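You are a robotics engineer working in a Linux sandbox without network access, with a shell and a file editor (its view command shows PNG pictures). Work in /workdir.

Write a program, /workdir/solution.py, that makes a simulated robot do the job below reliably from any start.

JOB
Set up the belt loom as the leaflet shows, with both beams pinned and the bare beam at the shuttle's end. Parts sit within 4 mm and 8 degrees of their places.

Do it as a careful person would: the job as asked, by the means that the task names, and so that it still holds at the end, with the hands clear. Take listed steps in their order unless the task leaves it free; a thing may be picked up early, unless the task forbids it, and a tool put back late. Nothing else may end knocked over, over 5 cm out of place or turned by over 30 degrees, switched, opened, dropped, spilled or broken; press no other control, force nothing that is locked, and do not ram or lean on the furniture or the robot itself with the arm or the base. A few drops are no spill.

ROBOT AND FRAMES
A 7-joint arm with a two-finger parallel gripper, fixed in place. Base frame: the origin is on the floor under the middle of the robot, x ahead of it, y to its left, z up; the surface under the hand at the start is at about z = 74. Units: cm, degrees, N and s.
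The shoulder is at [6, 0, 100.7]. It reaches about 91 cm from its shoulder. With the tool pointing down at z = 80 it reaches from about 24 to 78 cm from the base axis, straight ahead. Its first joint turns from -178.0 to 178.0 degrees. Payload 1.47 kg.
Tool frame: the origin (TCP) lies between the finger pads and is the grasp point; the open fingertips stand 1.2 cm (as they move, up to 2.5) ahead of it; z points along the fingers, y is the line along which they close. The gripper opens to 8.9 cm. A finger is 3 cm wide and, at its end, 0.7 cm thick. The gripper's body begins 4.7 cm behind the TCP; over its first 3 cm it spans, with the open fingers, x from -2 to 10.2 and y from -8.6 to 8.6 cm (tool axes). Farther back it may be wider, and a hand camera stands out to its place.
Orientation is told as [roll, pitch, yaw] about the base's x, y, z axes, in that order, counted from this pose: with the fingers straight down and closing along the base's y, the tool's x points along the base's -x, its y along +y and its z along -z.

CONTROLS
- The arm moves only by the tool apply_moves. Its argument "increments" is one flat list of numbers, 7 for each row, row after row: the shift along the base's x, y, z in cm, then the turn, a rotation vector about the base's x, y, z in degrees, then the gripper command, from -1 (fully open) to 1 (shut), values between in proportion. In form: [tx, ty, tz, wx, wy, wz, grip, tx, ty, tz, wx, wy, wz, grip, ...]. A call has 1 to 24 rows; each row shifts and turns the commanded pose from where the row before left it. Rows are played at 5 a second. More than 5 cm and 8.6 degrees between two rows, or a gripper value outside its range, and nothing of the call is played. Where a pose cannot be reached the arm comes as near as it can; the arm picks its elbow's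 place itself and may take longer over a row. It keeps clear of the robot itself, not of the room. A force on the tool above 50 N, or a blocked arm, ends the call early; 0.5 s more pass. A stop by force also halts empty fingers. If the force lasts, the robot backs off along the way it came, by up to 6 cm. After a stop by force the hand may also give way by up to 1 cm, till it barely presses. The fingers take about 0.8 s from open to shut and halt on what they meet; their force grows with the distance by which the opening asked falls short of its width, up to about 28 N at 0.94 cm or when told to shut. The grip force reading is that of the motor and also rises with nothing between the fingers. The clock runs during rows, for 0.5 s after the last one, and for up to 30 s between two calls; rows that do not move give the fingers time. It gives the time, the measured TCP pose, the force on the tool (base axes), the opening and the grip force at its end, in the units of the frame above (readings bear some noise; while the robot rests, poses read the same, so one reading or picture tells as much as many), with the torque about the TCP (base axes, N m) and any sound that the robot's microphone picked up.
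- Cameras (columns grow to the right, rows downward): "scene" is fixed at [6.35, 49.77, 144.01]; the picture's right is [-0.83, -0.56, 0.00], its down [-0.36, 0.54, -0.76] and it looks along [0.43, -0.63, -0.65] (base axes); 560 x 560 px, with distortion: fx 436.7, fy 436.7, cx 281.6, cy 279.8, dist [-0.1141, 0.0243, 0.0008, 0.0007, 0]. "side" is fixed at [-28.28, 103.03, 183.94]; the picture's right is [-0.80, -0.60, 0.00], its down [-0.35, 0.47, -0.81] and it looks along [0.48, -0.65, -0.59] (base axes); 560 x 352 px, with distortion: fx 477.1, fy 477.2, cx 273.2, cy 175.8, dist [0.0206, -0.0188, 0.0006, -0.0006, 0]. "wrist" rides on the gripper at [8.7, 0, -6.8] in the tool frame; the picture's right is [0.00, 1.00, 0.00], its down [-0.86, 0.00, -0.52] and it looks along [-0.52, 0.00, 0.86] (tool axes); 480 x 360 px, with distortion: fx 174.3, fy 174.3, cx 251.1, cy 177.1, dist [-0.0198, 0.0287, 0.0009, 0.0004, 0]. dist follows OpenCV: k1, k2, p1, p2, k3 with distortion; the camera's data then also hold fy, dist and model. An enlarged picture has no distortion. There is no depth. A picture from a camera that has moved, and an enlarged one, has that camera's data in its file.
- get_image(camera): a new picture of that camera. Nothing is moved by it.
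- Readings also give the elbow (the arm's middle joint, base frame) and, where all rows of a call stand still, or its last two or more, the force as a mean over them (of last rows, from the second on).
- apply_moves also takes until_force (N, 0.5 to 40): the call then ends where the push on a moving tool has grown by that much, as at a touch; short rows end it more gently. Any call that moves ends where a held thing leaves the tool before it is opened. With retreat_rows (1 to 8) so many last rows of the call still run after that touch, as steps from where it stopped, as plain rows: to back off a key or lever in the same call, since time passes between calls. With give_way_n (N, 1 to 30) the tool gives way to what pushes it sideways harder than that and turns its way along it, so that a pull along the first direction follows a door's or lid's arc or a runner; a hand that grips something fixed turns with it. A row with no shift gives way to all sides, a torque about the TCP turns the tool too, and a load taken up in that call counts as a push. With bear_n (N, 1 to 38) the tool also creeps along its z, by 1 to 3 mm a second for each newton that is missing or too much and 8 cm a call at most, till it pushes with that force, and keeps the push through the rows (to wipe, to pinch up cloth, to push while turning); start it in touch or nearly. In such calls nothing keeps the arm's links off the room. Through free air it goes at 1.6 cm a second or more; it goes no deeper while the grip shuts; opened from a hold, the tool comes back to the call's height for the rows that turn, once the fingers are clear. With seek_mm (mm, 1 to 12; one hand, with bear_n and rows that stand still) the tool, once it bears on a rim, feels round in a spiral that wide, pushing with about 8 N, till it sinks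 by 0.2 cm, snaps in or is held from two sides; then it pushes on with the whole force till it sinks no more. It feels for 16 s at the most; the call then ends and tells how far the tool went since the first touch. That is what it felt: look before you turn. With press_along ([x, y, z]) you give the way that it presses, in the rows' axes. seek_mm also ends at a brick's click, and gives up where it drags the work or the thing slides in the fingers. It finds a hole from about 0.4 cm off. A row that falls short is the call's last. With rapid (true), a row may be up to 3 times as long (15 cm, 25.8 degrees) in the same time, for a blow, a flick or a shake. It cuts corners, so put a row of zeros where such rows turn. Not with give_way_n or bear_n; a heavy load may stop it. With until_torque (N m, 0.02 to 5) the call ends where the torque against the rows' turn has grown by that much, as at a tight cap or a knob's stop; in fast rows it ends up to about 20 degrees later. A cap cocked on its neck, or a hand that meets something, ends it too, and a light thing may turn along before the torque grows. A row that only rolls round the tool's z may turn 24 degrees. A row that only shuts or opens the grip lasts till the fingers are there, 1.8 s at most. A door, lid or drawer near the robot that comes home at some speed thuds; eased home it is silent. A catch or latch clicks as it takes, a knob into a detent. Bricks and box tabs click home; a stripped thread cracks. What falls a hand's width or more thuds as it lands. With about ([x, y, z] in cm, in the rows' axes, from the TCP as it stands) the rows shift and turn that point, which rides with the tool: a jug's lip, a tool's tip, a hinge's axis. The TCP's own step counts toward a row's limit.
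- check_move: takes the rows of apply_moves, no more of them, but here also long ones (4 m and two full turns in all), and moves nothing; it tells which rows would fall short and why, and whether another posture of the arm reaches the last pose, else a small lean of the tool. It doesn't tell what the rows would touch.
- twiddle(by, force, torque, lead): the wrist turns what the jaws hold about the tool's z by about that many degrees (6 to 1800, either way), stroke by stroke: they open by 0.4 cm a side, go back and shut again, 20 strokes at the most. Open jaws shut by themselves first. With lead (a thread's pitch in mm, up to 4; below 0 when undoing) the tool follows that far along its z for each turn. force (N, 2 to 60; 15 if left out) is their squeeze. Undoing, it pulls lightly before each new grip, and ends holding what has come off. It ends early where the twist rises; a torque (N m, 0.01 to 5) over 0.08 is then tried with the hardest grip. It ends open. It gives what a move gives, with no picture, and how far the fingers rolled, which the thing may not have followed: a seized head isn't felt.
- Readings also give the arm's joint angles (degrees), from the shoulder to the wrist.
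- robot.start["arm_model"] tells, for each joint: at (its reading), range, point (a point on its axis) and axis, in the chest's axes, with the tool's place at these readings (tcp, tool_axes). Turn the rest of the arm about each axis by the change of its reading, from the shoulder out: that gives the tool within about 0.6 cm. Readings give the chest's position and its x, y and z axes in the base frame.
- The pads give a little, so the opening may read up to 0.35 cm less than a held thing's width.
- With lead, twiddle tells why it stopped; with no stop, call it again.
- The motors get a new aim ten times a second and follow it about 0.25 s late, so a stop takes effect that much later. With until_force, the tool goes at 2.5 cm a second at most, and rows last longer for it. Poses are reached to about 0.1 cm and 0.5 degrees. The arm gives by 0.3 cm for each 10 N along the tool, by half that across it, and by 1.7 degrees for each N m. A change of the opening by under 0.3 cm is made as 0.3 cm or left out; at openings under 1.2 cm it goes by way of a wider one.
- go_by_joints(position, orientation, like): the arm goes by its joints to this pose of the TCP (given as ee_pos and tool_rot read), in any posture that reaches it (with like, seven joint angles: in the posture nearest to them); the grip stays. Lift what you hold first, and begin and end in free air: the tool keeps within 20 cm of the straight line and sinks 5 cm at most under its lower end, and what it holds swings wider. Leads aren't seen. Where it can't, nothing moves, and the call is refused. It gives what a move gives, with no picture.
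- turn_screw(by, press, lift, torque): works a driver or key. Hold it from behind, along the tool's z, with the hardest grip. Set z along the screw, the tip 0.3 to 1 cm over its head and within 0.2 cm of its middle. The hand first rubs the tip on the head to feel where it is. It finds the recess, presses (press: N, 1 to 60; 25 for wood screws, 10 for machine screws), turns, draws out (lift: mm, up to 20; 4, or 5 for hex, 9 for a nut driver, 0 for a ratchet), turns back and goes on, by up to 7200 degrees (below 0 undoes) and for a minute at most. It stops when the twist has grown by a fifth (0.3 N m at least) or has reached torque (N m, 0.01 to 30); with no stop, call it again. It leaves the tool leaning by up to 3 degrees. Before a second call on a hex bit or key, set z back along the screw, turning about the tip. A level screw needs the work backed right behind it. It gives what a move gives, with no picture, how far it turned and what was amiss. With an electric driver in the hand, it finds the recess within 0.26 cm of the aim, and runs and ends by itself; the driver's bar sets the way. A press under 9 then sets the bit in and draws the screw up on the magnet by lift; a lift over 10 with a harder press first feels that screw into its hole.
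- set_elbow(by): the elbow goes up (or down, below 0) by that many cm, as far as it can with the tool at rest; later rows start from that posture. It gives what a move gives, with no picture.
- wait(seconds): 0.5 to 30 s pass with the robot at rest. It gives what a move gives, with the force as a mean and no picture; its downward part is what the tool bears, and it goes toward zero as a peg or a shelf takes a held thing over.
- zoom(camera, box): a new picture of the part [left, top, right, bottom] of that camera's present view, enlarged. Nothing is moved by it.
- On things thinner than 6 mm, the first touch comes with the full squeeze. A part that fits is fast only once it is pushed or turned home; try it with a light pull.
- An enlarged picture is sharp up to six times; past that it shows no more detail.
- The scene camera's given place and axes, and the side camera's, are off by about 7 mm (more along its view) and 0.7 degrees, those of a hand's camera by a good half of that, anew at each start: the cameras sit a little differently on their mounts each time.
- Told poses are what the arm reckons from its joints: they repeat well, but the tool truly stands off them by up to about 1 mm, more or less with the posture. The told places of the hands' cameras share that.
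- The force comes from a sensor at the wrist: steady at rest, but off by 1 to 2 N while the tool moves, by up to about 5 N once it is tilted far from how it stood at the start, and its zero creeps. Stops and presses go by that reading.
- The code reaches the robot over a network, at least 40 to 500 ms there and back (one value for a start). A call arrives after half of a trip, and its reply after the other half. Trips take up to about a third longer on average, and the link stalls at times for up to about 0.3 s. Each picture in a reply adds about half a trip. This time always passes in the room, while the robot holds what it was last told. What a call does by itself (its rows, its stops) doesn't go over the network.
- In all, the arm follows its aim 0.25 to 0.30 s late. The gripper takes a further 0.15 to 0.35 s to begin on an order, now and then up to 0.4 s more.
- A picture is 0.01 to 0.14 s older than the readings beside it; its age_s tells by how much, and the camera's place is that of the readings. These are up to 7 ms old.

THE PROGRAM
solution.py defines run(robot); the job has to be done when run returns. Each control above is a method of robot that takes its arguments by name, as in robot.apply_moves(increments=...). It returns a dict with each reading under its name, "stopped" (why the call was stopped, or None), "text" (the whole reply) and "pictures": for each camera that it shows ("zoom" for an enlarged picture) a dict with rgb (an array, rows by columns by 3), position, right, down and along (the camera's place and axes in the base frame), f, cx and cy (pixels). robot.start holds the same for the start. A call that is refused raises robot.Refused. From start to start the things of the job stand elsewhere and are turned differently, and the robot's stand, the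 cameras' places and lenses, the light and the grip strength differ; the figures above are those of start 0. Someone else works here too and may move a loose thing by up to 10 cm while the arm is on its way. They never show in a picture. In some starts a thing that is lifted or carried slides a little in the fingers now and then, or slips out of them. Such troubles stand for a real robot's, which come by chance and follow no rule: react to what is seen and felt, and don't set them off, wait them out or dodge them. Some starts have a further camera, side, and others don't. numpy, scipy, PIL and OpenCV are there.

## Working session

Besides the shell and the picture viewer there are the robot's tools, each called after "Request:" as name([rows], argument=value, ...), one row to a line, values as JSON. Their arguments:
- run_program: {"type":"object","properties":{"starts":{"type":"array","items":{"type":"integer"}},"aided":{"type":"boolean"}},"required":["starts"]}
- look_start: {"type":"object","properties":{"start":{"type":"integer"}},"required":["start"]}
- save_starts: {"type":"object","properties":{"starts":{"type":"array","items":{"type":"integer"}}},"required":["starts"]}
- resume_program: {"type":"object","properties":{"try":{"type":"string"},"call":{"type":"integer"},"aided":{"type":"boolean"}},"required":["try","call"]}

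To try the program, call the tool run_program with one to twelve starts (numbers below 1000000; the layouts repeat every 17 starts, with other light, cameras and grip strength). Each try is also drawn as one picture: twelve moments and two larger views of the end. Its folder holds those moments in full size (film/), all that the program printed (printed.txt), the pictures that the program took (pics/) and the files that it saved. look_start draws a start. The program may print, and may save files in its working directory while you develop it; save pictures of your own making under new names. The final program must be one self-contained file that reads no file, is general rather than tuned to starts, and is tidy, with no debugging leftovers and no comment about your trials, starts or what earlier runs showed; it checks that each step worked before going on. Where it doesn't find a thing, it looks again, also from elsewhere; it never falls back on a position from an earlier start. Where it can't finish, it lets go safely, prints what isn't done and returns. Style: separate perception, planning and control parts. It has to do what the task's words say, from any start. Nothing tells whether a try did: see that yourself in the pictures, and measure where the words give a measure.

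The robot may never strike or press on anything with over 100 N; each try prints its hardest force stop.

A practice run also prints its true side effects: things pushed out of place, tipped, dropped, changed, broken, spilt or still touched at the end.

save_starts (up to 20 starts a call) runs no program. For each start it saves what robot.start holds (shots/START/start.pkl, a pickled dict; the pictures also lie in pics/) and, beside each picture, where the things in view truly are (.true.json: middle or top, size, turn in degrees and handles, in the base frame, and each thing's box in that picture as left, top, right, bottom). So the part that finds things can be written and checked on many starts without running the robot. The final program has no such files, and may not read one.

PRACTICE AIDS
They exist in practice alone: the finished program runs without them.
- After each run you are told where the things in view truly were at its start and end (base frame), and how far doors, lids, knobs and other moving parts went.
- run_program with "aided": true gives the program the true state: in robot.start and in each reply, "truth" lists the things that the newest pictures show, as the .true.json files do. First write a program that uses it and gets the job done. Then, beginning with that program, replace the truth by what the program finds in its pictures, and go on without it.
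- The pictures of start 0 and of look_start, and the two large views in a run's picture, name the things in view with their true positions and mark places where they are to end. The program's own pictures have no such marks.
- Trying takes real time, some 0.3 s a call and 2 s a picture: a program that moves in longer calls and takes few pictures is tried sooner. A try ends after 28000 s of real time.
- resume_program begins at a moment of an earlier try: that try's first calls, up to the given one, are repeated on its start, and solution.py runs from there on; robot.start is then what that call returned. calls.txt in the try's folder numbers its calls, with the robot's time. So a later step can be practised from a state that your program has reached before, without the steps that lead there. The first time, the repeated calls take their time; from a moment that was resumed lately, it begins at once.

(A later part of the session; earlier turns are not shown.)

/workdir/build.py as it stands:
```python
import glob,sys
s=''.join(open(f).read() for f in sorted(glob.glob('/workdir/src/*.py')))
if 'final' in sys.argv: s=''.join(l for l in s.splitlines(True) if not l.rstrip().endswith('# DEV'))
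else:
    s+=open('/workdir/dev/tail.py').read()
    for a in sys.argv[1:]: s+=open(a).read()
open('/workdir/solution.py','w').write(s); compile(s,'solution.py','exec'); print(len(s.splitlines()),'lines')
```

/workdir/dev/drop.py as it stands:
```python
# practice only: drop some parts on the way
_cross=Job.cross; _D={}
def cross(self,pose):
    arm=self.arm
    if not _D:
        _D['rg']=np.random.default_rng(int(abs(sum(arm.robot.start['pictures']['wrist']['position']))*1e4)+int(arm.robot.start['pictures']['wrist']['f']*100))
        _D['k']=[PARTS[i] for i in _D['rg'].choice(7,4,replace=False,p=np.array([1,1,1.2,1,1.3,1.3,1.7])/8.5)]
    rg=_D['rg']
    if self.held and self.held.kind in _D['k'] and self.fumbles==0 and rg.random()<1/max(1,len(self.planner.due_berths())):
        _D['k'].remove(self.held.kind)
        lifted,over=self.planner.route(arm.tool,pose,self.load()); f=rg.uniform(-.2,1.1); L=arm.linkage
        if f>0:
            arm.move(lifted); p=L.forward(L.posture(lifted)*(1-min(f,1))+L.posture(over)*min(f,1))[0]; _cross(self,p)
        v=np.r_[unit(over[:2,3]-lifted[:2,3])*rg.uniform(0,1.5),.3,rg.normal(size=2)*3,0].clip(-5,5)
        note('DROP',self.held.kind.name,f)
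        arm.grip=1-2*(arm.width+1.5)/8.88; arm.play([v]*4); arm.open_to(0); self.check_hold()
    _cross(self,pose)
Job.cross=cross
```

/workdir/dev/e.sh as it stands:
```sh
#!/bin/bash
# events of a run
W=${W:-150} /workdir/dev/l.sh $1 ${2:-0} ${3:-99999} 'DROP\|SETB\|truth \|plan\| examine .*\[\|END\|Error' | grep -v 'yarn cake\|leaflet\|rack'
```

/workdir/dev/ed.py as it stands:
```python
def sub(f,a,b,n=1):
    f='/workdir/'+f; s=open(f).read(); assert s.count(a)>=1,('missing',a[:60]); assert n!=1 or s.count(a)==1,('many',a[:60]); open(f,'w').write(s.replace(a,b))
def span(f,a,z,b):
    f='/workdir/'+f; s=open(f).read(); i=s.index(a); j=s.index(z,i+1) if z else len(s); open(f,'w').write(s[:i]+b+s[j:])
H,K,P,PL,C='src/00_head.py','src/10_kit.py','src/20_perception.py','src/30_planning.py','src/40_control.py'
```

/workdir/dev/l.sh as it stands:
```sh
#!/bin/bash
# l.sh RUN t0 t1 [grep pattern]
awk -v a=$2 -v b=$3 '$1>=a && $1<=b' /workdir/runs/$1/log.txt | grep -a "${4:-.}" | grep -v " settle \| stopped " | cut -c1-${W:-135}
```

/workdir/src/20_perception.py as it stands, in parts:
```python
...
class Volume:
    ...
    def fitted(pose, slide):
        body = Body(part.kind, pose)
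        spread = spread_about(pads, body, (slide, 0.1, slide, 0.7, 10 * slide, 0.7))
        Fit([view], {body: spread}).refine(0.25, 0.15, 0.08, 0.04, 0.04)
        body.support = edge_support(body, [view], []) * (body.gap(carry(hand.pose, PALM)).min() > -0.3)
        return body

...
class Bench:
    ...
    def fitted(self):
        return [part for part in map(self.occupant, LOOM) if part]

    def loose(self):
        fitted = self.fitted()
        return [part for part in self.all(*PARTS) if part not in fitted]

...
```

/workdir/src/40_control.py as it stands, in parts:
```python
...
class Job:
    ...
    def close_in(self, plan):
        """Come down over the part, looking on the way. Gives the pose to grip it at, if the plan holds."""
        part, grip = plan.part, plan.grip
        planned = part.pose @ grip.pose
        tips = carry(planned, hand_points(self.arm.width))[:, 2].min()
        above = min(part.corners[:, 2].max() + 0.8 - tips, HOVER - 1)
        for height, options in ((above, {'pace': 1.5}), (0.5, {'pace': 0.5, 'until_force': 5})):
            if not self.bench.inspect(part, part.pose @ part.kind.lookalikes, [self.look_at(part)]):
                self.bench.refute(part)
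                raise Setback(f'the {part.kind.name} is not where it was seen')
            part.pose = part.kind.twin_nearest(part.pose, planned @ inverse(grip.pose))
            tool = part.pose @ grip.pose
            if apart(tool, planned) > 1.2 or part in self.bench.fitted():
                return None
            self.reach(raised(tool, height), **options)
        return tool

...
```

```bash
cd /workdir && python3 - <<'E'
exec(open('dev/ed.py').read())
sub(C,"""        planned = part.pose @ grip.pose
        tips =""","""        planned, loose = part.pose @ grip.pose, part in self.bench.loose()
        tips =""")
sub(C,"or part in self.bench.fitted():","or (loose and part in self.bench.fitted()):")
E
cat dev/resume.py dev/x4.py dev/cfg.json; grep -n " show " runs/048_start111/log.txt | awk '$1+0>0' | awk -F: '{print $2}' | awk '$1>1380 && $1<1460'; awk '$2>1430 && $2<1452' runs/048_start111/calls.txt; cat /tmp/o1 | tail -9
```

```text
# restore(robot, RUN, n): a Job rebuilt from a dbg pickle, for resume_program
import glob
class _Res(_Spy):
    def __init__(s,r,st): _Spy.__init__(s,r); s.start=st
def restore(robot,run,n,width=None):
    d=pickle.load(open(glob.glob('/workdir/runs/%s/dbg/%03d_*.pkl'%(run,n))[0],'rb'))
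    st=pickle.load(open('/workdir/shots/%d/start.pkl'%(int(run.split('start')[1])%17),'rb'))
    st.update(robot.wait(seconds=.5)); st['pictures']=robot.get_image(camera='wrist')['pictures']
    job=Job(_Res(robot,st)); job.arm.camera.pose,job.arm.camera.paint=d['cam']; job.calibrated=True
    by={k.name:k for k in KINDS}; job.bench.bodies=[Body(by[a],p) for a,p in (d['screens'] if len(d['bodies'])<3 else [])+d['bodies'][:1 if len(d['bodies'])<3 else 99]]
    if width:
        job.held=job.bench.bodies.pop(); job.grip=Grip(0,None,inverse(job.held.pose)@d['tool'],width); job.arm.grip=1.
    return job
# resume from a survey pkl, optionally with drops; dev/cfg.json is keyed by start
import json,re
class _Enough(Exception): pass
def run(robot):
    here=os.getcwd().split('/')[-1]; cfg=json.load(open('/workdir/dev/cfg.json'))[re.search(r'start(\d+)',here)[1]]
    job=restore(robot,cfg['run'],cfg['n'],cfg.get('width'))
    _D['rg']=np.random.default_rng(cfg.get('seed',int(here[:3]))); _D['k']=[eval(a) for a in cfg['drop']]
    job.bench.untouched=False; job.bench.last_taken=np.array(cfg.get('last',[0,0,0.])); job.PATIENCE=cfg.get('patience',10)
    step=job.step
    def s():
        if len(job.bench.fitted())>=cfg.get('until',99): raise _Enough
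        step()
    job.step=s
    try: job.work()
    except _Enough: pass
    except Exception: traceback.print_exc(file=_log); print(traceback.format_exc()[-300:])
    note('END real %.0f cpu %.0f'%(time.time()-_S['t0'],time.process_time()))
{"64":{"run":"035_start64","n":39,"drop":[],"until":7},
 "77":{"run":"035_start77","n":96,"drop":[]},
 "76":{"run":"035_start76","n":99,"drop":[],"last":[38.8,-47.3,79]}}
1446 show 108 examine
1446 show 109 survey
918 1437.1 s apply_moves
919 1440.1 s go_by_joints
920 1440.3 s zoom
921 1443.5 s go_by_joints
922 1443.7 s zoom
923 1446.0 s go_by_joints
924 1446.2 s zoom
039_start102 yaw 174 (0.81 0.65) yaw 174 (0.78 0.61) close (0.73 0.56) [-0.13 0.26 -0.27|-0.6 -0.0 0.1]
039_start103 yaw -177 (0.80 0.65) yaw -177 (0.76 0.61) close (0.72 0.56) [-0.49 -0.20 -0.79|-0.4 0.3 0.2]
039_start104 yaw 5 (0.81 0.68) yaw 5 (0.76 0.63) close (0.72 0.59) [-0.30 0.32 -0.66|-0.6 0.2 -0.1]
033_start60 skip FileNotFoundError(2, 'No such file or directory')
033_start61 skip FileNotFoundError(2, 'No such file or directory')
033_start65 skip FileNotFoundError(2, 'No such file or directory')
033_start71 skip FileNotFoundError(2, 'No such file or directory')
033_start72 skip FileNotFoundError(2, 'No such file or directory')
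033_start74 skip FileNotFoundError(2, 'No such file or directory')
```

```bash
cd /workdir && echo '{"111":{"run":"048_start111","n":109,"drop":[],"patience":14}}' > dev/cfg.json && python3 build.py dev/drop.py dev/resume.py dev/x4.py
```

```text
2300 lines
```

Request:
resume_program(try="048_start111", call=924, aided=true)

```text
start 111: the program ran to its end; ended at 2138 s after 429 calls; force stops 0; side effects: none; picture: runs/049_start111/film.png
truly, at the start (base frame, cm): loom base middle [45.4, -10.6, 75.3], turned 160.0 degrees; short post middle [67.5, 25.5, 77.8], turned 132.0 degrees; short post middle [48.8, 35.1, 77.8], turned -150.0 degrees; short post middle [62.7, 31.9, 75.1], turned -16.0 degrees; short post middle [67.4, 12.2, 77.8], turned -125.0 degrees; tall post middle [58.1, 17.1, 80.8], turned -82.0 degrees; tall post middle [58.9, 11.2, 80.8], turned -82.0 degrees; red warp beam middle [41.2, -29.6, 75.2], turned 86.0 degrees; bare beam middle [48.1, -37.2, 75.2], turned -92.0 degrees; heddle rod middle [50.5, -47.4, 77.9], turned -58.0 degrees; brass pin middle [50.0, -52.4, 78.9], turned -58.0 degrees; brass pin middle [55.1, -49.2, 78.9], turned -58.0 degrees; weaving shuttle middle [38.7, 19.8, 75.2], turned 48.0 degrees; pin rack middle [51.2, -48.7, 75.8], turned -58.0 degrees
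truly, at the end (base frame, cm): loom base middle [45.4, -10.6, 75.3], turned 160.0 degrees; short post middle [59.8, -10.8, 78.8], turned 160.0 degrees; short post middle [31.1, -10.4, 78.8], turned -20.0 degrees; short post middle [34.4, -1.4, 78.8], turned 160.0 degrees; short post middle [56.4, -19.8, 78.8], turned 160.0 degrees; tall post middle [49.4, -7.0, 80.8], turned 160.0 degrees; tall post middle [46.1, -16.0, 80.8], turned -21.0 degrees; red warp beam middle [58.1, -15.4, 81.0], turned -20.0 degrees; bare beam middle [32.8, -5.8, 81.0], turned 160.0 degrees; heddle rod middle [47.8, -11.5, 84.8], turned -20.0 degrees; brass pin middle [35.5, 1.5, 79.7], turned 37.0 degrees; brass pin middle [60.8, -8.0, 79.7], turned 146.0 degrees; weaving shuttle middle [40.3, -8.6, 77.2], turned 159.0 degrees; pin rack middle [51.2, -48.7, 75.8], turned -58.0 degrees; leaflet middle [81.6, -9.4, 87.3], turned -88.0 degrees; post rack middle [55.1, 16.7, 75.3], turned -82.0 degrees
```

```bash
cd /workdir && bash dev/e.sh 049_start111 | tail -30; cp -r src keep/src_049; python3 build.py final; grep -n "DEV\|note(\|show(\|open(\|pickle\|traceback" solution.py; awk 'length>120' solution.py | head; python3 -m pyflakes solution.py 2>&1 | head
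```

```text
1570 ==== plan drag pin -3.86 [55.67 -9.29 79.50|180.0 0.0 -30.0] (-1.50 -2.61 0.00)
1605 truth brass pin (50.30 -10.90 77.20) 90.00 87
1642 examine pin [50.24 -10.91 77.24|86.5 0.0 -90.0] 0.53 [50.20 -10.92 77.21|86.3 -0.0 -89.5] 0.55 0.62
1658 examine pin [39.02 34.31 74.67|86.0 0.0 88.0] 0.47 [39.00 34.26 74.62|86.4 -0.0 88.7] 0.60 0.64
1658 SETBACK no way was found to fit the red warp beam
1705 examine red warp beam [48.23 -32.78 75.22|0.1 0.2 76.3] 0.68 [48.21 -32.83 75.21|0.0 -0.2 76.3] 0.76 0.80
1718 examine pin [39.04 34.27 74.67|86.1 0.0 88.6] 0.52 [39.00 34.28 74.69|86.3 0.0 88.7] 0.63 0.68
1728 examine pin [50.27 -10.70 77.34|87.1 0.0 -86.7] 0.45 [50.23 -10.93 77.18|86.2 -0.0 -89.5] 0.56 0.62
1728 ==== plan tall post 0.00 [49.42 -6.92 85.06|179.8 0.1 69.3] [37.50 19.50 84.00|180.0 0.0 90.0] 2.00 2.00 False
1770 truth tall post (37.50 19.60 79.80) 0.00 0
1770 ==== plan pin 41.08 [52.87 -10.91 79.31|180.0 3.8 0.5] [55.50 41.14 76.79|180.0 3.5 90.0] 2.00 2.00 False
1799 ==== plan pin 0.00 [55.44 41.09 80.20|179.9 3.4 90.2] [55.53 41.63 77.43|180.0 -0.6 89.9] None 2.00 False
1814 truth brass pin (55.60 39.20 74.60) 179.00 86
1814 ==== plan tall post 0.00 [37.52 19.56 84.01|180.0 0.3 90.4] [49.42 -6.97 85.00|-180.0 0.1 -110.4] 2.00 2.00 True
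1835 SETBACK the tall post slipped out of the fingers
1841 truth tall post (38.30 26.50 75.10) 6.00 90
1877 examine tall post [38.38 26.57 75.17|90.1 -0.8 -173.7] 0.81 [38.33 26.52 75.18|89.8 0.1 -173.9] 0.75 0.77
1890 examine pin [55.68 39.20 74.63|86.5 0.0 -1.8] 0.47 [55.60 39.19 74.69|86.6 0.3 -0.5] 0.58 0.62
1890 ==== plan tall post 16.40 [37.81 31.40 77.10|-179.9 -44.8 -84.0] [50.09 -5.19 85.70|179.9 44.9 69.5] 2.00 2.00 True
1936 ==== plan red warp beam 0.00 [48.24 -32.78 76.87|-179.9 -0.1 -13.7] [58.07 -15.35 82.61|180.0 0.1 69.6] 2.00 2.00 True
1973 truth red warp beam (58.10 -15.30 81.00) -20.00 165
1973 ==== plan pin 20.27 [43.31 34.15 76.95|-180.0 -26.0 178.0] [37.48 1.26 84.10|179.9 60.0 -5.5] 2.00 2.00 True
2005 ==== plan pin 15.66 [37.46 1.28 94.31|179.9 60.0 -5.4] [61.25 -10.58 84.23|179.7 53.0 -80.7] None 2.00 True
2012 ==== plan pin 17.44 [61.25 -10.51 94.63|180.0 52.7 -80.3] [34.68 3.11 84.29|-179.9 58.2 114.7] None 2.00 True
2045 truth brass pin (35.50 1.50 79.70) 37.00 1
2045 ==== plan pin 20.29 [55.57 34.91 76.94|-179.7 -26.6 89.4] [61.46 -6.17 84.09|179.8 60.0 69.5] 2.00 2.00 True
2088 truth brass pin (60.80 -8.00 79.70) 146.00 2
2088 ==== plan heddle rod 2.22 [50.49 -47.24 80.33|-179.4 -2.6 -146.9] [47.78 -11.52 86.94|180.0 -0.0 -110.5] 2.00 2.00 True
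2126 truth heddle rod (47.80 -11.50 84.80) -20.00 0
2138 END real 1299 cpu 133
2179 lines
            beside = np.maximum(*(cv2.remap(contrast, grid + step, None, cv2.INTER_LINEAR) for step in (across, -across)))
python3.13: No module named pyflakes
```

View /workdir/runs/049_start111/film.png

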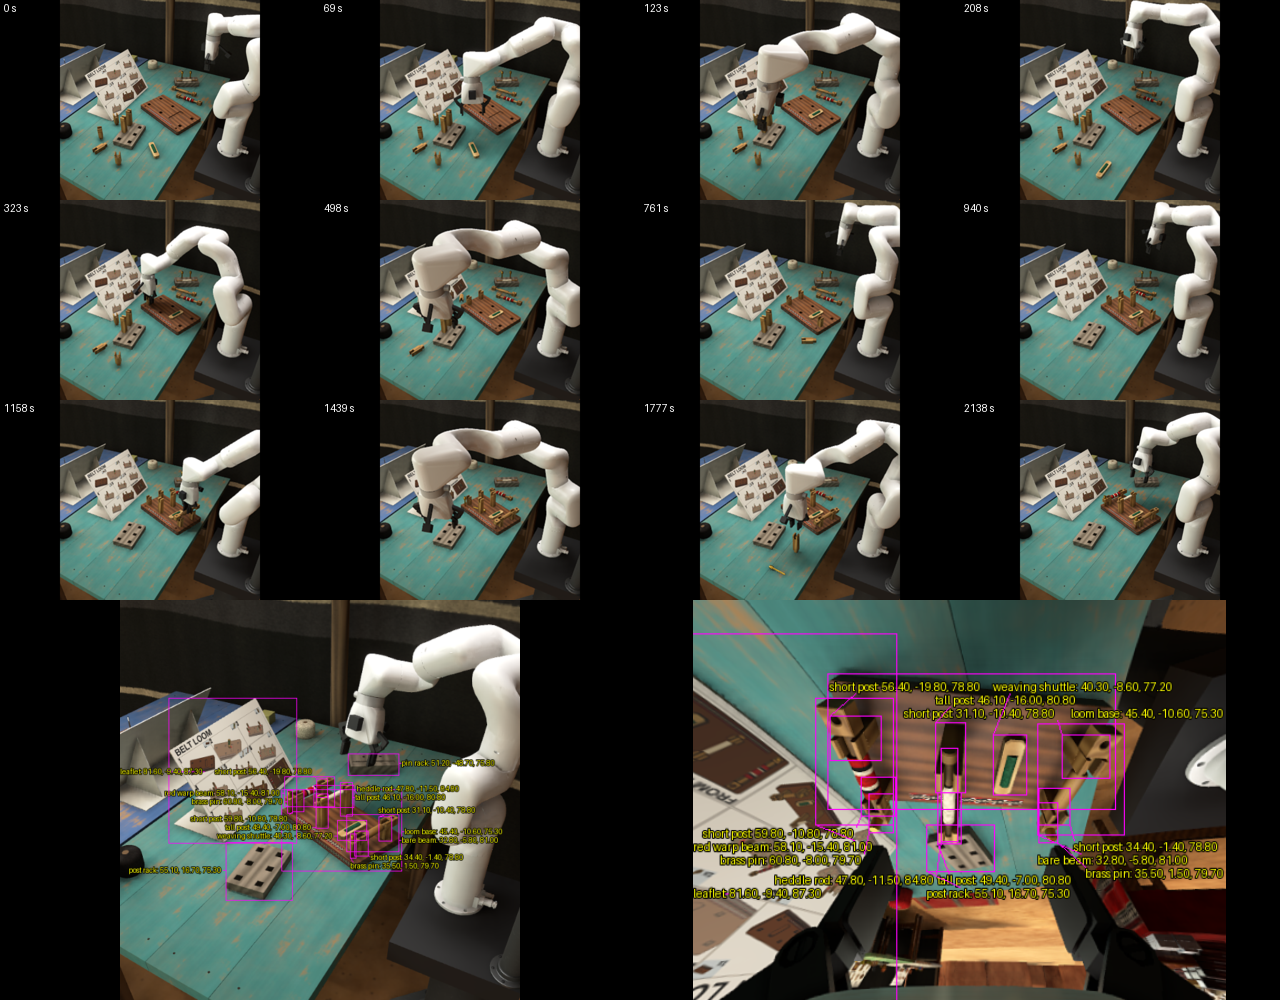

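```bash
cd /workdir && python3 - <<'E'
exec(open('dev/ed.py').read())
sub(P,"""            beside = np.maximum(*(cv2.remap(contrast, grid + step, None, cv2.INTER_LINEAR) for step in (across, -across)))
""","""            beside = np.maximum(*(cv2.remap(contrast, grid + step, None, cv2.INTER_LINEAR)
                                  for step in (across, -across)))
""")
E
rm -rf keep/src_049; cp -r src keep/src_050; python3 build.py final; cp solution.py keep/solution_050.py; awk 'length>120' solution.py | wc -l; ls runs/039_start100; ls dev
```

```text
2180 lines
0
calls.txt
film
film.png
pics
printed.txt
solution.py
base.py
c.py
cfg.json
colours.py
dbg.py
drop.py
e.sh
ed.py
f.sh
fit_base.py
fit_cal.py
fit_parts.py
kick.py
kit0.py
l.sh
load.py
m0.py
ortho.py
resume.py
rp.py
s.py
sheet.py
t1.py
t10.py
t11.py
t12.py
t2.py
t3.py
t4.py
t5.py
t6.py
t7.py
t8.py
t9.py
tail.py
v.py
x1.py
x2.py
x3.py
x4.py
x7.py
x8.py
```

Request:
run_program(starts=[114,115,117,118,119,120])

```text
start 114: the program ran to its end; ended at 1062 s after 767 calls; force stops 0; side effects: none; picture: runs/050_start114/film.png
truly, at the start (base frame, cm): loom base middle [42.0, -11.7, 75.3], turned 172.0 degrees; short post middle [58.3, 34.7, 77.8], turned 95.0 degrees; short post middle [29.6, 27.6, 77.8], turned -58.0 degrees; short post middle [32.1, 12.0, 77.8], turned -2.0 degrees; short post middle [52.4, 30.2, 77.8], turned 167.0 degrees; tall post middle [54.8, 14.6, 80.8], turned -95.0 degrees; tall post middle [54.2, 8.7, 80.8], turned -95.0 degrees; red warp beam middle [49.1, -27.3, 75.2], turned -91.0 degrees; bare beam middle [50.5, -35.1, 75.2], turned -85.0 degrees; heddle rod middle [41.4, -41.9, 77.9], turned -91.0 degrees; brass pin middle [38.3, -45.8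, 78.9], turned -91.0 degrees; brass pin middle [44.3, -45.9, 78.9], turned -91.0 degrees; weaving shuttle middle [32.3, 18.9, 75.2], turned -105.0 degrees; leaflet middle [73.7, -11.3, 87.3], turned -92.0 degrees; post rack middle [51.8, 14.9, 75.3], turned -95.0 degrees; pin rack middle [41.4, -43.4, 75.8], turned -91.0 degrees
truly, at the end (base frame, cm): loom base middle [42.0, -11.7, 75.3], turned 172.0 degrees; short post middle [29.3, -5.2, 78.8], turned -8.0 degrees; short post middle [56.1, -8.8, 78.8], turned -8.0 degrees; short post middle [28.0, -14.7, 78.8], turned -8.0 degrees; short post middle [54.8, -18.3, 78.8], turned -8.0 degrees; tall post middle [45.2, -7.3, 80.8], turned -8.0 degrees; tall post middle [43.9, -16.8, 80.8], turned -8.0 degrees; red warp beam middle [55.5, -13.5, 81.0], turned 173.0 degrees; bare beam middle [28.7, -10.0, 81.0], turned -8.0 degrees; heddle rod middle [44.5, -12.1, 84.8], turned -8.0 degrees; brass pin middle [56.5, -5.8, 79.7], turned -141.0 degrees; brass pin middle [29.8, -2.3, 79.7], turned -88.0 degrees; weaving shuttle middle [36.5, -10.9, 77.2], turned 172.0 degrees; pin rack middle [41.4, -43.4, 75.8], turned -91.0 degrees; leaflet middle [73.7, -11.3, 87.3], turned -92.0 degrees; post rack middle [51.8, 14.9, 75.3], turned -95.0 degrees

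start 115: the program ran to its end; ended at 695 s after 441 calls; force stops 0; side effects: none; picture: runs/050_start115/film.png
truly, at the start (base frame, cm): loom base middle [49.7, -8.0, 75.3], turned -24.0 degrees; short post middle [35.5, 13.4, 77.8], turned 45.0 degrees; short post middle [77.6, 24.7, 77.8], turned -98.0 degrees; short post middle [69.0, 12.5, 77.8], turned 52.0 degrees; short post middle [57.8, 34.0, 77.8], turned 44.0 degrees; tall post middle [61.1, 18.9, 80.8], turned -88.0 degrees; tall post middle [61.4, 12.9, 80.8], turned -88.0 degrees; red warp beam middle [55.4, -30.0, 75.2], turned -91.0 degrees; bare beam middle [59.0, -39.1, 75.2], turned -94.0 degrees; heddle rod middle [48.6, -48.1, 77.9], turned -96.0 degrees; brass pin middle [45.2, -51.8, 78.9], turned -96.0 degrees; brass pin middle [51.2, -52.4, 78.9], turned -96.0 degrees; weaving shuttle middle [44.7, 27.0, 75.2], turned -155.0 degrees; post rack middle [58.1, 18.7, 75.3], turned -88.0 degrees
truly, at the end (base frame, cm): loom base middle [49.5, -8.0, 75.3], turned -24.0 degrees; short post middle [39.0, 1.8, 78.8], turned -24.0 degrees; short post middle [63.8, -8.9, 78.8], turned 155.0 degrees; short post middle [59.9, -17.8, 78.8], turned -23.0 degrees; short post middle [35.2, -6.9, 78.8], turned -23.0 degrees; tall post middle [45.2, -11.4, 80.8], turned -23.0 degrees; tall post middle [49.0, -2.6, 80.8], turned 156.0 degrees; red warp beam middle [37.1, -2.7, 81.0], turned 156.0 degrees; bare beam middle [61.9, -13.3, 81.0], turned 157.0 degrees; heddle rod middle [47.2, -7.0, 84.8], turned -24.0 degrees; brass pin middle [34.0, -9.8, 79.7], turned -10.0 degrees; brass pin middle [58.8, -20.5, 79.7], turned 174.0 degrees; weaving shuttle middle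 [54.6, -10.2, 77.2], turned -24.0 degrees; leaflet middle [83.5, -6.3, 87.3], turned -95.0 degrees; pin rack middle [48.4, -49.6, 75.8], turned -96.0 degrees; post rack middle [58.1, 18.7, 75.3], turned -88.0 degrees

start 117: the program ran to its end; ended at 547 s after 440 calls; force stops 0; side effects: none; picture: runs/050_start117/film.png
truly, at the start (base frame, cm): loom base middle [43.7, 10.0, 75.3], turned 29.0 degrees; short post middle [33.1, 34.6, 77.8], turned -4.0 degrees; short post middle [60.9, 30.2, 77.8], turned -31.0 degrees; short post middle [27.3, 34.5, 77.8], turned 91.0 degrees; short post middle [38.8, 45.9, 77.8], turned -137.0 degrees; tall post middle [53.9, 37.7, 80.8], turned -90.0 degrees; tall post middle [53.9, 31.7, 80.8], turned -90.0 degrees; red warp beam middle [51.6, -11.3, 75.2], turned -80.0 degrees; bare beam middle [48.2, -17.8, 75.2], turned -87.0 degrees; heddle rod middle [42.9, -26.0, 77.9], turned -100.0 degrees; brass pin middle [39.3, -29.4, 78.9], turned -100.0 degrees; brass pin middle [45.2, -30.4, 78.9], turned -100.0 degrees; weaving shuttle middle [40.4, 36.4, 75.2], turned -3.0 degrees; leaflet middle [75.1, 5.7, 87.3], turned -93.0 degrees; pin rack middle [42.7, -27.5, 75.8], turned -100.0 degrees
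truly, at the end (base frame, cm): loom base middle [43.7, 10.0, 75.3], turned 29.0 degrees; short post middle [57.8, 12.3, 78.8], turned 29.0 degrees; short post middle [53.2, 20.7, 78.8], turned 29.0 degrees; short post middle [29.6, 7.7, 78.8], turned 29.0 degrees; short post middle [34.2, -0.6, 78.8], turned 29.0 degrees; tall post middle [43.8, 4.6, 80.8], turned 29.0 degrees; tall post middle [39.2, 13.1, 80.8], turned 29.0 degrees; red warp beam middle [31.8, 3.6, 81.0], turned 29.0 degrees; bare beam middle [55.6, 16.5, 81.0], turned -152.0 degrees; heddle rod middle [41.6, 8.8, 84.8], turned 29.0 degrees; brass pin middle [35.7, -3.2, 79.7], turned -11.0 degrees; brass pin middle [59.3, 9.6, 79.7], turned 62.0 degrees; weaving shuttle middle [48.5, 12.7, 77.2], turned -151.0 degrees; leaflet middle [75.1, 5.7, 87.3], turned -93.0 degrees; pin rack middle [42.7, -27.5, 75.8], turned -100.0 degrees; post rack middle [50.9, 37.7, 75.3], turned -90.0 degrees

start 118: the program ran to its end; ended at 922 s after 535 calls; force stops 0; side effects: none; picture: runs/050_start118/film.png
truly, at the start (base frame, cm): loom base middle [57.6, -0.4, 75.3], turned -82.0 degrees; short post middle [50.3, 42.3, 77.8], turned -51.0 degrees; short post middle [72.7, -4.2, 77.8], turned -108.0 degrees; short post middle [74.1, 17.5, 77.8], turned 67.0 degrees; short post middle [76.7, 27.7, 77.8], turned 172.0 degrees; tall post middle [63.4, 28.8, 80.8], turned -91.0 degrees; tall post middle [63.3, 22.8, 80.8], turned -91.0 degrees; red warp beam middle [62.1, -22.1, 75.2], turned -91.0 degrees; bare beam middle [55.9, -27.8, 75.2], turned -84.0 degrees; heddle rod middle [54.1, -36.4, 77.9], turned -80.0 degrees; brass pin middle [51.9, -40.9, 78.9], turned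 -80.0 degrees; brass pin middle [57.7, -39.8, 78.9], turned -80.0 degrees; weaving shuttle middle [41.6, 22.9, 75.2], turned 117.0 degrees; pin rack middle [54.3, -37.9, 75.8], turned -80.0 degrees
truly, at the end (base frame, cm): loom base middle [57.4, -1.2, 75.3], turned -82.0 degrees; short post middle [50.8, 11.5, 78.8], turned -82.0 degrees; short post middle [54.6, -15.2, 78.8], turned -82.0 degrees; short post middle [60.2, 12.8, 78.8], turned 98.0 degrees; short post middle [64.2, -13.8, 78.8], turned -82.0 degrees; tall post middle [52.3, 0.6, 80.8], turned -81.0 degrees; tall post middle [61.8, 2.0, 80.8], turned -83.0 degrees; red warp beam middle [55.5, 12.1, 81.0], turned 98.0 degrees; bare beam middle [59.4, -14.5, 81.0], turned -82.0 degrees; heddle rod middle [57.1, 1.2, 84.8], turned 99.0 degrees; brass pin middle [47.9, 11.0, 79.7], turned -112.0 degrees; brass pin middle [51.7, -15.6, 79.7], turned -47.0 degrees; weaving shuttle middle [58.3, -6.6, 77.2], turned 98.0 degrees; leaflet middle [88.8, -5.4, 87.3], turned -93.0 degrees; pin rack middle [54.3, -37.9, 75.8], turned -80.0 degrees; post rack middle [60.4, 28.9, 75.3], turned -91.0 degrees

start 119: the program ran to its end; ended at 533 s after 433 calls; force stops 0; side effects: none; picture: runs/050_start119/film.png
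truly, at the start (base frame, cm): loom base middle [48.2, -12.5, 75.3], turned 174.0 degrees; short post middle [43.8, 20.3, 77.8], turned 157.0 degrees; short post middle [69.0, 25.5, 77.8], turned -108.0 degrees; short post middle [69.9, -2.7, 77.8], turned 130.0 degrees; short post middle [62.6, 26.9, 77.8], turned 83.0 degrees; tall post middle [61.3, 10.0, 80.8], turned -90.0 degrees; tall post middle [61.3, 4.0, 80.8], turned -90.0 degrees; red warp beam middle [55.1, -31.5, 75.2], turned -93.0 degrees; bare beam middle [67.0, -37.6, 75.2], turned -90.0 degrees; heddle rod middle [42.6, -47.4, 77.9], turned -75.0 degrees; brass pin middle [40.8, -52.0, 78.9], turned -75.0 degrees; brass pin middle [46.6, -50.4, 78.9], turned -75.0 degrees; weaving shuttle middle [40.2, 10.5, 75.2], turned -103.0 degrees; pin rack middle [43.0, -48.8, 75.8], turned -75.0 degrees
truly, at the end (base frame, cm): loom base middle [48.2, -12.5, 75.3], turned 174.0 degrees; short post middle [34.3, -15.8, 78.8], turned -6.0 degrees; short post middle [62.1, -9.2, 78.8], turned -6.0 degrees; short post middle [35.3, -6.2, 78.8], turned -5.0 degrees; short post middle [61.1, -18.7, 78.8], turned 173.0 degrees; tall post middle [50.1, -17.5, 80.8], turned -6.0 degrees; tall post middle [51.2, -7.9, 80.8], turned -6.0 degrees; red warp beam middle [61.6, -14.0, 81.0], turned -6.0 degrees; bare beam middle [34.8, -11.1, 81.0], turned -6.0 degrees; heddle rod middle [50.7, -12.7, 84.8], turned 174.0 degrees; brass pin middle [62.4, -6.2, 79.7], turned -59.0 degrees; brass pin middle [35.6, -3.4, 79.7], turned -96.0 degrees; weaving shuttle middle [42.8, -11.9, 77.2], turned 174.0 degrees; pin rack middle [43.0, -48.8, 75.8], turned -75.0 degrees; post rack middle [58.3, 10.0, 75.3], turned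 -90.0 degrees; leaflet middle [83.7, 0.5, 87.3], turned -92.0 degrees

start 120: the program ran to its end; ended at 754 s after 541 calls; force stops 0; side effects: none; picture: runs/050_start120/film.png
truly, at the start (base frame, cm): loom base middle [45.0, -1.3, 75.3], turned -177.0 degrees; short post middle [42.5, 13.9, 77.8], turned 151.0 degrees; short post middle [60.3, 28.0, 77.8], turned -178.0 degrees; short post middle [39.1, 24.3, 77.8], turned -74.0 degrees; short post middle [50.0, 49.5, 77.8], turned 147.0 degrees; tall post middle [53.0, 30.0, 80.8], turned -99.0 degrees; tall post middle [52.0, 24.1, 80.8], turned -99.0 degrees; red warp beam middle [39.0, -15.3, 75.2], turned -95.0 degrees; bare beam middle [51.1, -22.0, 75.2], turned -81.0 degrees; heddle rod middle [60.1, -32.7, 77.9], turned -98.0 degrees; brass pin middle [56.5, -36.3, 78.9], turned -98.0 degrees; brass pin middle [62.5, -37.1, 78.9], turned -98.0 degrees; weaving shuttle middle [37.4, 41.0, 75.2], turned 40.0 degrees
truly, at the end (base frame, cm): loom base middle [44.4, -1.0, 75.3], turned -177.0 degrees; short post middle [58.2, -5.0, 78.8], turned -177.0 degrees; short post middle [31.2, -6.6, 78.8], turned 3.0 degrees; short post middle [30.7, 3.0, 78.8], turned -177.0 degrees; short post middle [57.7, 4.6, 78.8], turned -177.0 degrees; tall post middle [47.2, -5.7, 80.8], turned -176.0 degrees; tall post middle [46.6, 3.9, 80.8], turned -177.0 degrees; red warp beam middle [58.0, -0.2, 81.0], turned 3.0 degrees; bare beam middle [31.0, -1.7, 81.0], turned -176.0 degrees; heddle rod middle [47.0, -0.9, 84.8], turned -177.0 degrees; brass pin middle [57.5, 7.6, 79.7], turned 124.0 degrees; brass pin middle [30.5, 6.0, 79.7], turned -146.0 degrees; weaving shuttle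 middle [39.0, -1.3, 77.2], turned -176.0 degrees; pin rack middle [59.9, -34.2, 75.8], turned -98.0 degrees; leaflet middle [77.6, 7.2, 87.3], turned -84.0 degrees; post rack middle [50.0, 30.5, 75.3], turned -99.0 degrees
```

```bash
cd /workdir && cat > dev/verify.py <<'E'
import numpy as np,sys
G={'s':[(x,y,78.8) for x in(-13.5,13.5) for y in(-4.8,4.8)],'t':[(-2.5,y,80.8) for y in(-4.8,4.8)],'R':[(-13.5,0,81)],'B':[(13.5,0,81)],'r':[(-2.5,0,84.8)],'p':[(x,-7.8,79.7) for x in(-13.5,13.5)],'h':[(5.5,0,77.2)]}
for line in sys.stdin:
    n,rest=line.split(':'); v=[list(map(float,p.split())) for p in rest.split(';')]; b=v[0]; a=np.radians(b[3]); R=np.array([[np.cos(a),np.sin(a)],[-np.sin(a),np.cos(a)]])
    used=set(); wd=wa=0
    for k,p in zip('ssssttRBrpph',v[1:]):
        q=np.r_[R@(np.array(p[:2])-b[:2]),p[2]]; d=[np.linalg.norm(q-g) for g in G[k]]; used.add((k,int(np.argmin(d)))); wd=max(wd,min(d))
        if k!='p': wa=max(wa,abs((p[3]-b[3]+90)%180-90))
    print(n,len(used),'places, worst %.1f mm, %.0f deg'%(10*wd,wa))
E
python3 dev/verify.py <<'E'
114:42.0 -11.7 75.3 172;29.3 -5.2 78.8 -8;56.1 -8.8 78.8 -8;28.0 -14.7 78.8 -8;54.8 -18.3 78.8 -8;45.2 -7.3 80.8 -8;43.9 -16.8 80.8 -8;55.5 -13.5 81.0 173;28.7 -10.0 81.0 -8;44.5 -12.1 84.8 -8;56.5 -5.8 79.7 0;29.8 -2.3 79.7 0;36.5 -10.9 77.2 172
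115:49.5 -8.0 75.3 -24;39.0 1.8 78.8 -24;63.8 -8.9 78.8 155;59.9 -17.8 78.8 -23;35.2 -6.9 78.8 -23;45.2 -11.4 80.8 -23;49.0 -2.6 80.8 156;37.1 -2.7 81.0 156;61.9 -13.3 81.0 157;47.2 -7.0 84.8 -24;34.0 -9.8 79.7 0;58.8 -20.5 79.7 0;54.6 -10.2 77.2 -24
117:43.7 10.0 75.3 29;57.8 12.3 78.8 29;53.2 20.7 78.8 29;29.6 7.7 78.8 29;34.2 -0.6 78.8 29;43.8 4.6 80.8 29;39.2 13.1 80.8 29;31.8 3.6 81.0 29;55.6 16.5 81.0 -152;41.6 8.8 84.8 29;35.7 -3.2 79.7 0;59.3 9.6 79.7 0;48.5 12.7 77.2 -151
118:57.4 -1.2 75.3 -82;50.8 11.5 78.8 -82;54.6 -15.2 78.8 -82;60.2 12.8 78.8 98;64.2 -13.8 78.8 -82;52.3 0.6 80.8 -81;61.8 2.0 80.8 -83;55.5 12.1 81.0 98;59.4 -14.5 81.0 -82;57.1 1.2 84.8 99;47.9 11.0 79.7 0;51.7 -15.6 79.7 0;58.3 -6.6 77.2 98
119:48.2 -12.5 75.3 174;34.3 -15.8 78.8 -6;62.1 -9.2 78.8 -6;35.3 -6.2 78.8 -5;61.1 -18.7 78.8 173;50.1 -17.5 80.8 -6;51.2 -7.9 80.8 -6;61.6 -14.0 81.0 -6;34.8 -11.1 81.0 -6;50.7 -12.7 84.8 174;62.4 -6.2 79.7 0;35.6 -3.4 79.7 0;42.8 -11.9 77.2 174
120:44.4 -1.0 75.3 -177;58.2 -5.0 78.8 -177;31.2 -6.6 78.8 3;30.7 3.0 78.8 -177;57.7 4.6 78.8 -177;47.2 -5.7 80.8 -176;46.6 3.9 80.8 -177;58.0 -0.2 81.0 3;31.0 -1.7 81.0 -176;47.0 -0.9 84.8 -177;57.5 7.6 79.7 0;30.5 6.0 79.7 0;39.0 -1.3 77.2 -176
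E
cat runs/050_*/printed.txt; cat dev/sheet.py
for r in 114 115 118 120; do echo "== $r"; awk '{c=substr($4,1,1); if($2-p>9) printf "[%d-%d]",p,$2; printf "%s",c; p=$2}' runs/050_start$r/calls.txt | sed 's/a\+/a/g; s/\(a\?gz\)\{9\}/ SURVEY /g'; echo; done
```

```text
114 12 places, worst 2.2 mm, 1 deg
115 12 places, worst 2.1 mm, 1 deg
117 12 places, worst 1.7 mm, 1 deg
118 12 places, worst 2.0 mm, 1 deg
119 12 places, worst 1.2 mm, 1 deg
120 12 places, worst 1.5 mm, 1 deg
import sys,glob,cv2,numpy as np
run,t0,t1=sys.argv[1],float(sys.argv[2]),float(sys.argv[3])
out=sys.argv[4] if len(sys.argv)>4 else '/tmp/a.png'
d=glob.glob(f'/workdir/runs/{run}')[0]
calls=[l.split() for l in open(d+'/calls.txt')]
z=[float(c[1]) for c in calls if len(c)>3 and c[3]=='zoom']
pics=sorted(glob.glob(d+'/pics/*_zoom.png'))
print(len(z),len(pics))
ims=[]
for t,p in zip(z,pics):
    if t0<=t<=t1:
        im=cv2.imread(p)
        if im is None: continue
        s=320/max(im.shape[:2]); im=cv2.resize(im,None,fx=s,fy=s,interpolation=cv2.INTER_AREA)
        c=np.zeros((260,320,3),np.uint8); h=min(260,im.shape[0]); c[:h,:im.shape[1]]=im[:h]
        cv2.putText(c,f'{t:.0f}s',(4,16),0,.55,(0,255,255),2); ims.append(c)
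while len(ims)%5: ims.append(np.zeros_like(ims[0]))
cv2.imwrite(out,np.vstack([np.hstack(ims[i:i+5]) for i in range(0,len(ims),5)]))
== 114
 SURVEY agzgzgz[37-53]agzgzgz[61-85]agzgzgzagazaz SURVEY gzagzgzggz[161-173]agazazagzazaz SURVEY agzgzgzagazazagzazzazzazzagzazazagzazzazzagzgzgzgzgzgzgzgzg SURVEY agzgzgzagazazagzazzazzazzagzazazagzazzazzazzagzazazagzazzazzazzagzazaz SURVEY gzagzgzgzagazaz SURVEY [587-598]agzgzgzagazazagzazzazzazzagzazazagzazzazzazzagzazazagzazzazzazzagzazazagzazzazzazzagzazaz SURVEY agzgzgz[817-838]agazaz SURVEY agzgzgzagazazaggzazzazzazzagzazazagzazzazzazazzagzazazagzazzazzazazzagzazazagzazzazzazzagzgzgz
== 115
 SURVEY agzgzgz[44-61]agzgzgz[70-88]agzgzgzagazazagzazzazzazzagzazazagzazzazzazzagzazazagzazzazzazzagzazazagzazzazzazzagzazazagzazzazza[305-322]azzagzazazagzazzazza[369-387]azzagzazazagzazzazza[430-448]azzagzazazagzazzazzazzagzazazagzazzazzazzagzazazagzazzazzazazzagzazazagzazzazzazazzagzazazagzazzazzazzagzgzgz
== 118
 SURVEY agzgzgz[44-76]agzgzgz[86-102]agzgzgzagzgzgz[128-141]agzgzgz[151-163]agzgzgz[174-188]agzgzgz[198-210]agzgzgzagazazagzazzazzazzagzazazagzazzazzazzagzazazagzazzazza[368-381]azzagzgzgzagzazazagzazzazzazzagzazazagzazzazzazzagzazazagzazzazzazzagzazazagzazzazzazzagzazazagzazzazza[629-647]azzagzazazagzazzazzazzagzazazagzazzazzazzagzazazagzazzazzazazzagzazazagzazzazzazazzagzazazagzazzazzazzagzgzgz
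== 120
agaz SURVEY gzgz[40-56]agzgzgz[65-77]agazazagzazzazzazzagzazazagzazzazzazzagzazazagzazzazza[190-200]azzagzazazagzazzazzazzagzazazag SURVEY agzgzgzagazazagzazazagzazazagzazzazzazzagzazazagzazzazzazzagzazazagzazzazza[459-477]azzagzazaz SURVEY agzggazgzagazazagzazzazzazzagzazazagzazzazzazzagzazazagzazzazzazazzagzazazagzazzazzazazzagzazazagzazzazzazzagzgzgz
```

View /workdir/runs/050_start114/film.png

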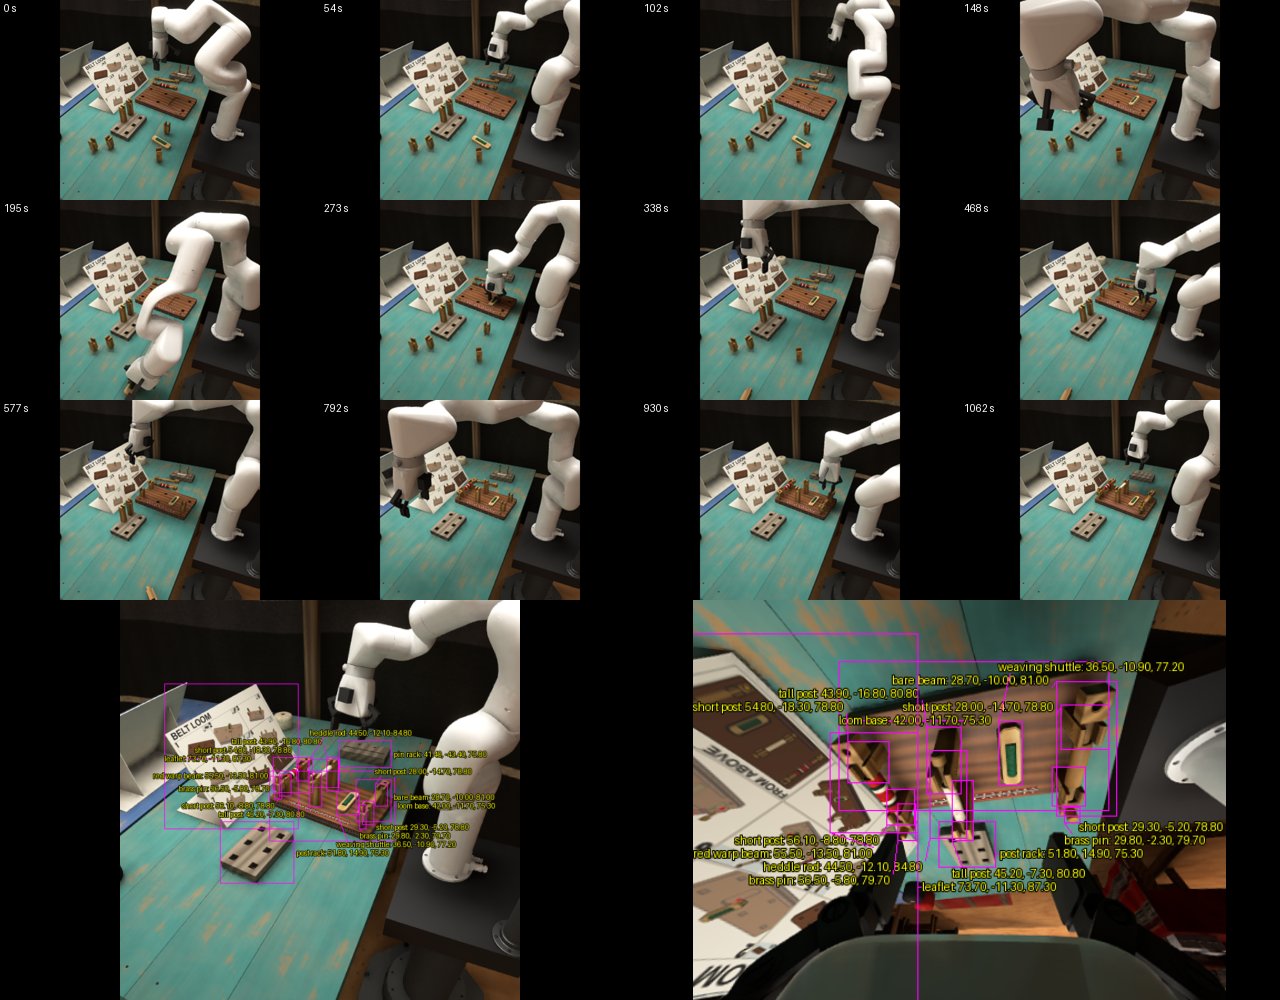

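```bash
cd /workdir; awk '$2>88 && $2<128' runs/050_start114/calls.txt | awk '{printf "%s:%s:%s ",$1,$2,substr($4,1,2)}'; echo; echo; awk '$2>170 && $2<215' runs/050_start114/calls.txt | awk '{printf "%s:%s:%s ",$1,$2,substr($4,1,2)}'; echo; python3 dev/sheet.py 050_start114 100 250
```

```text
36:89.1:go 37:89.2:zo 38:91.5:go 39:91.6:zo 40:94.0:go 41:94.1:zo 42:102.0:ap 43:104.6:go 44:106.2:ap 45:106.3:zo 46:108.0:ap 47:108.1:zo 48:109.6:ap 49:110.4:ap 50:111.3:ap 51:112.1:ap 52:113.5:ap 53:114.9:ap 54:116.8:ap 55:118.4:ap 56:120.5:go 57:120.6:zo 58:122.3:ap 59:124.0:ap 60:125.8:ap 61:127.4:ap 

88:173.7:ap 89:175.1:go 90:176.5:ap 91:176.6:zo 92:178.0:ap 93:178.1:zo 94:179.6:ap 95:180.4:ap 96:181.8:ap 97:183.2:ap 98:185.1:ap 99:186.5:ap 100:189.7:go 101:189.8:zo 102:192.7:ap 103:192.8:zo 104:194.9:ap 105:197.0:ap 106:198.2:ap 107:200.0:ap 108:200.2:zo 109:201.9:ap 110:203.3:ap 111:204.3:ap 112:207.8:go 113:207.9:zo 114:210.2:go 115:210.3:zo 116:212.1:go 117:212.2:zo 118:214.2:go 119:214.3:zo 
258 258
```

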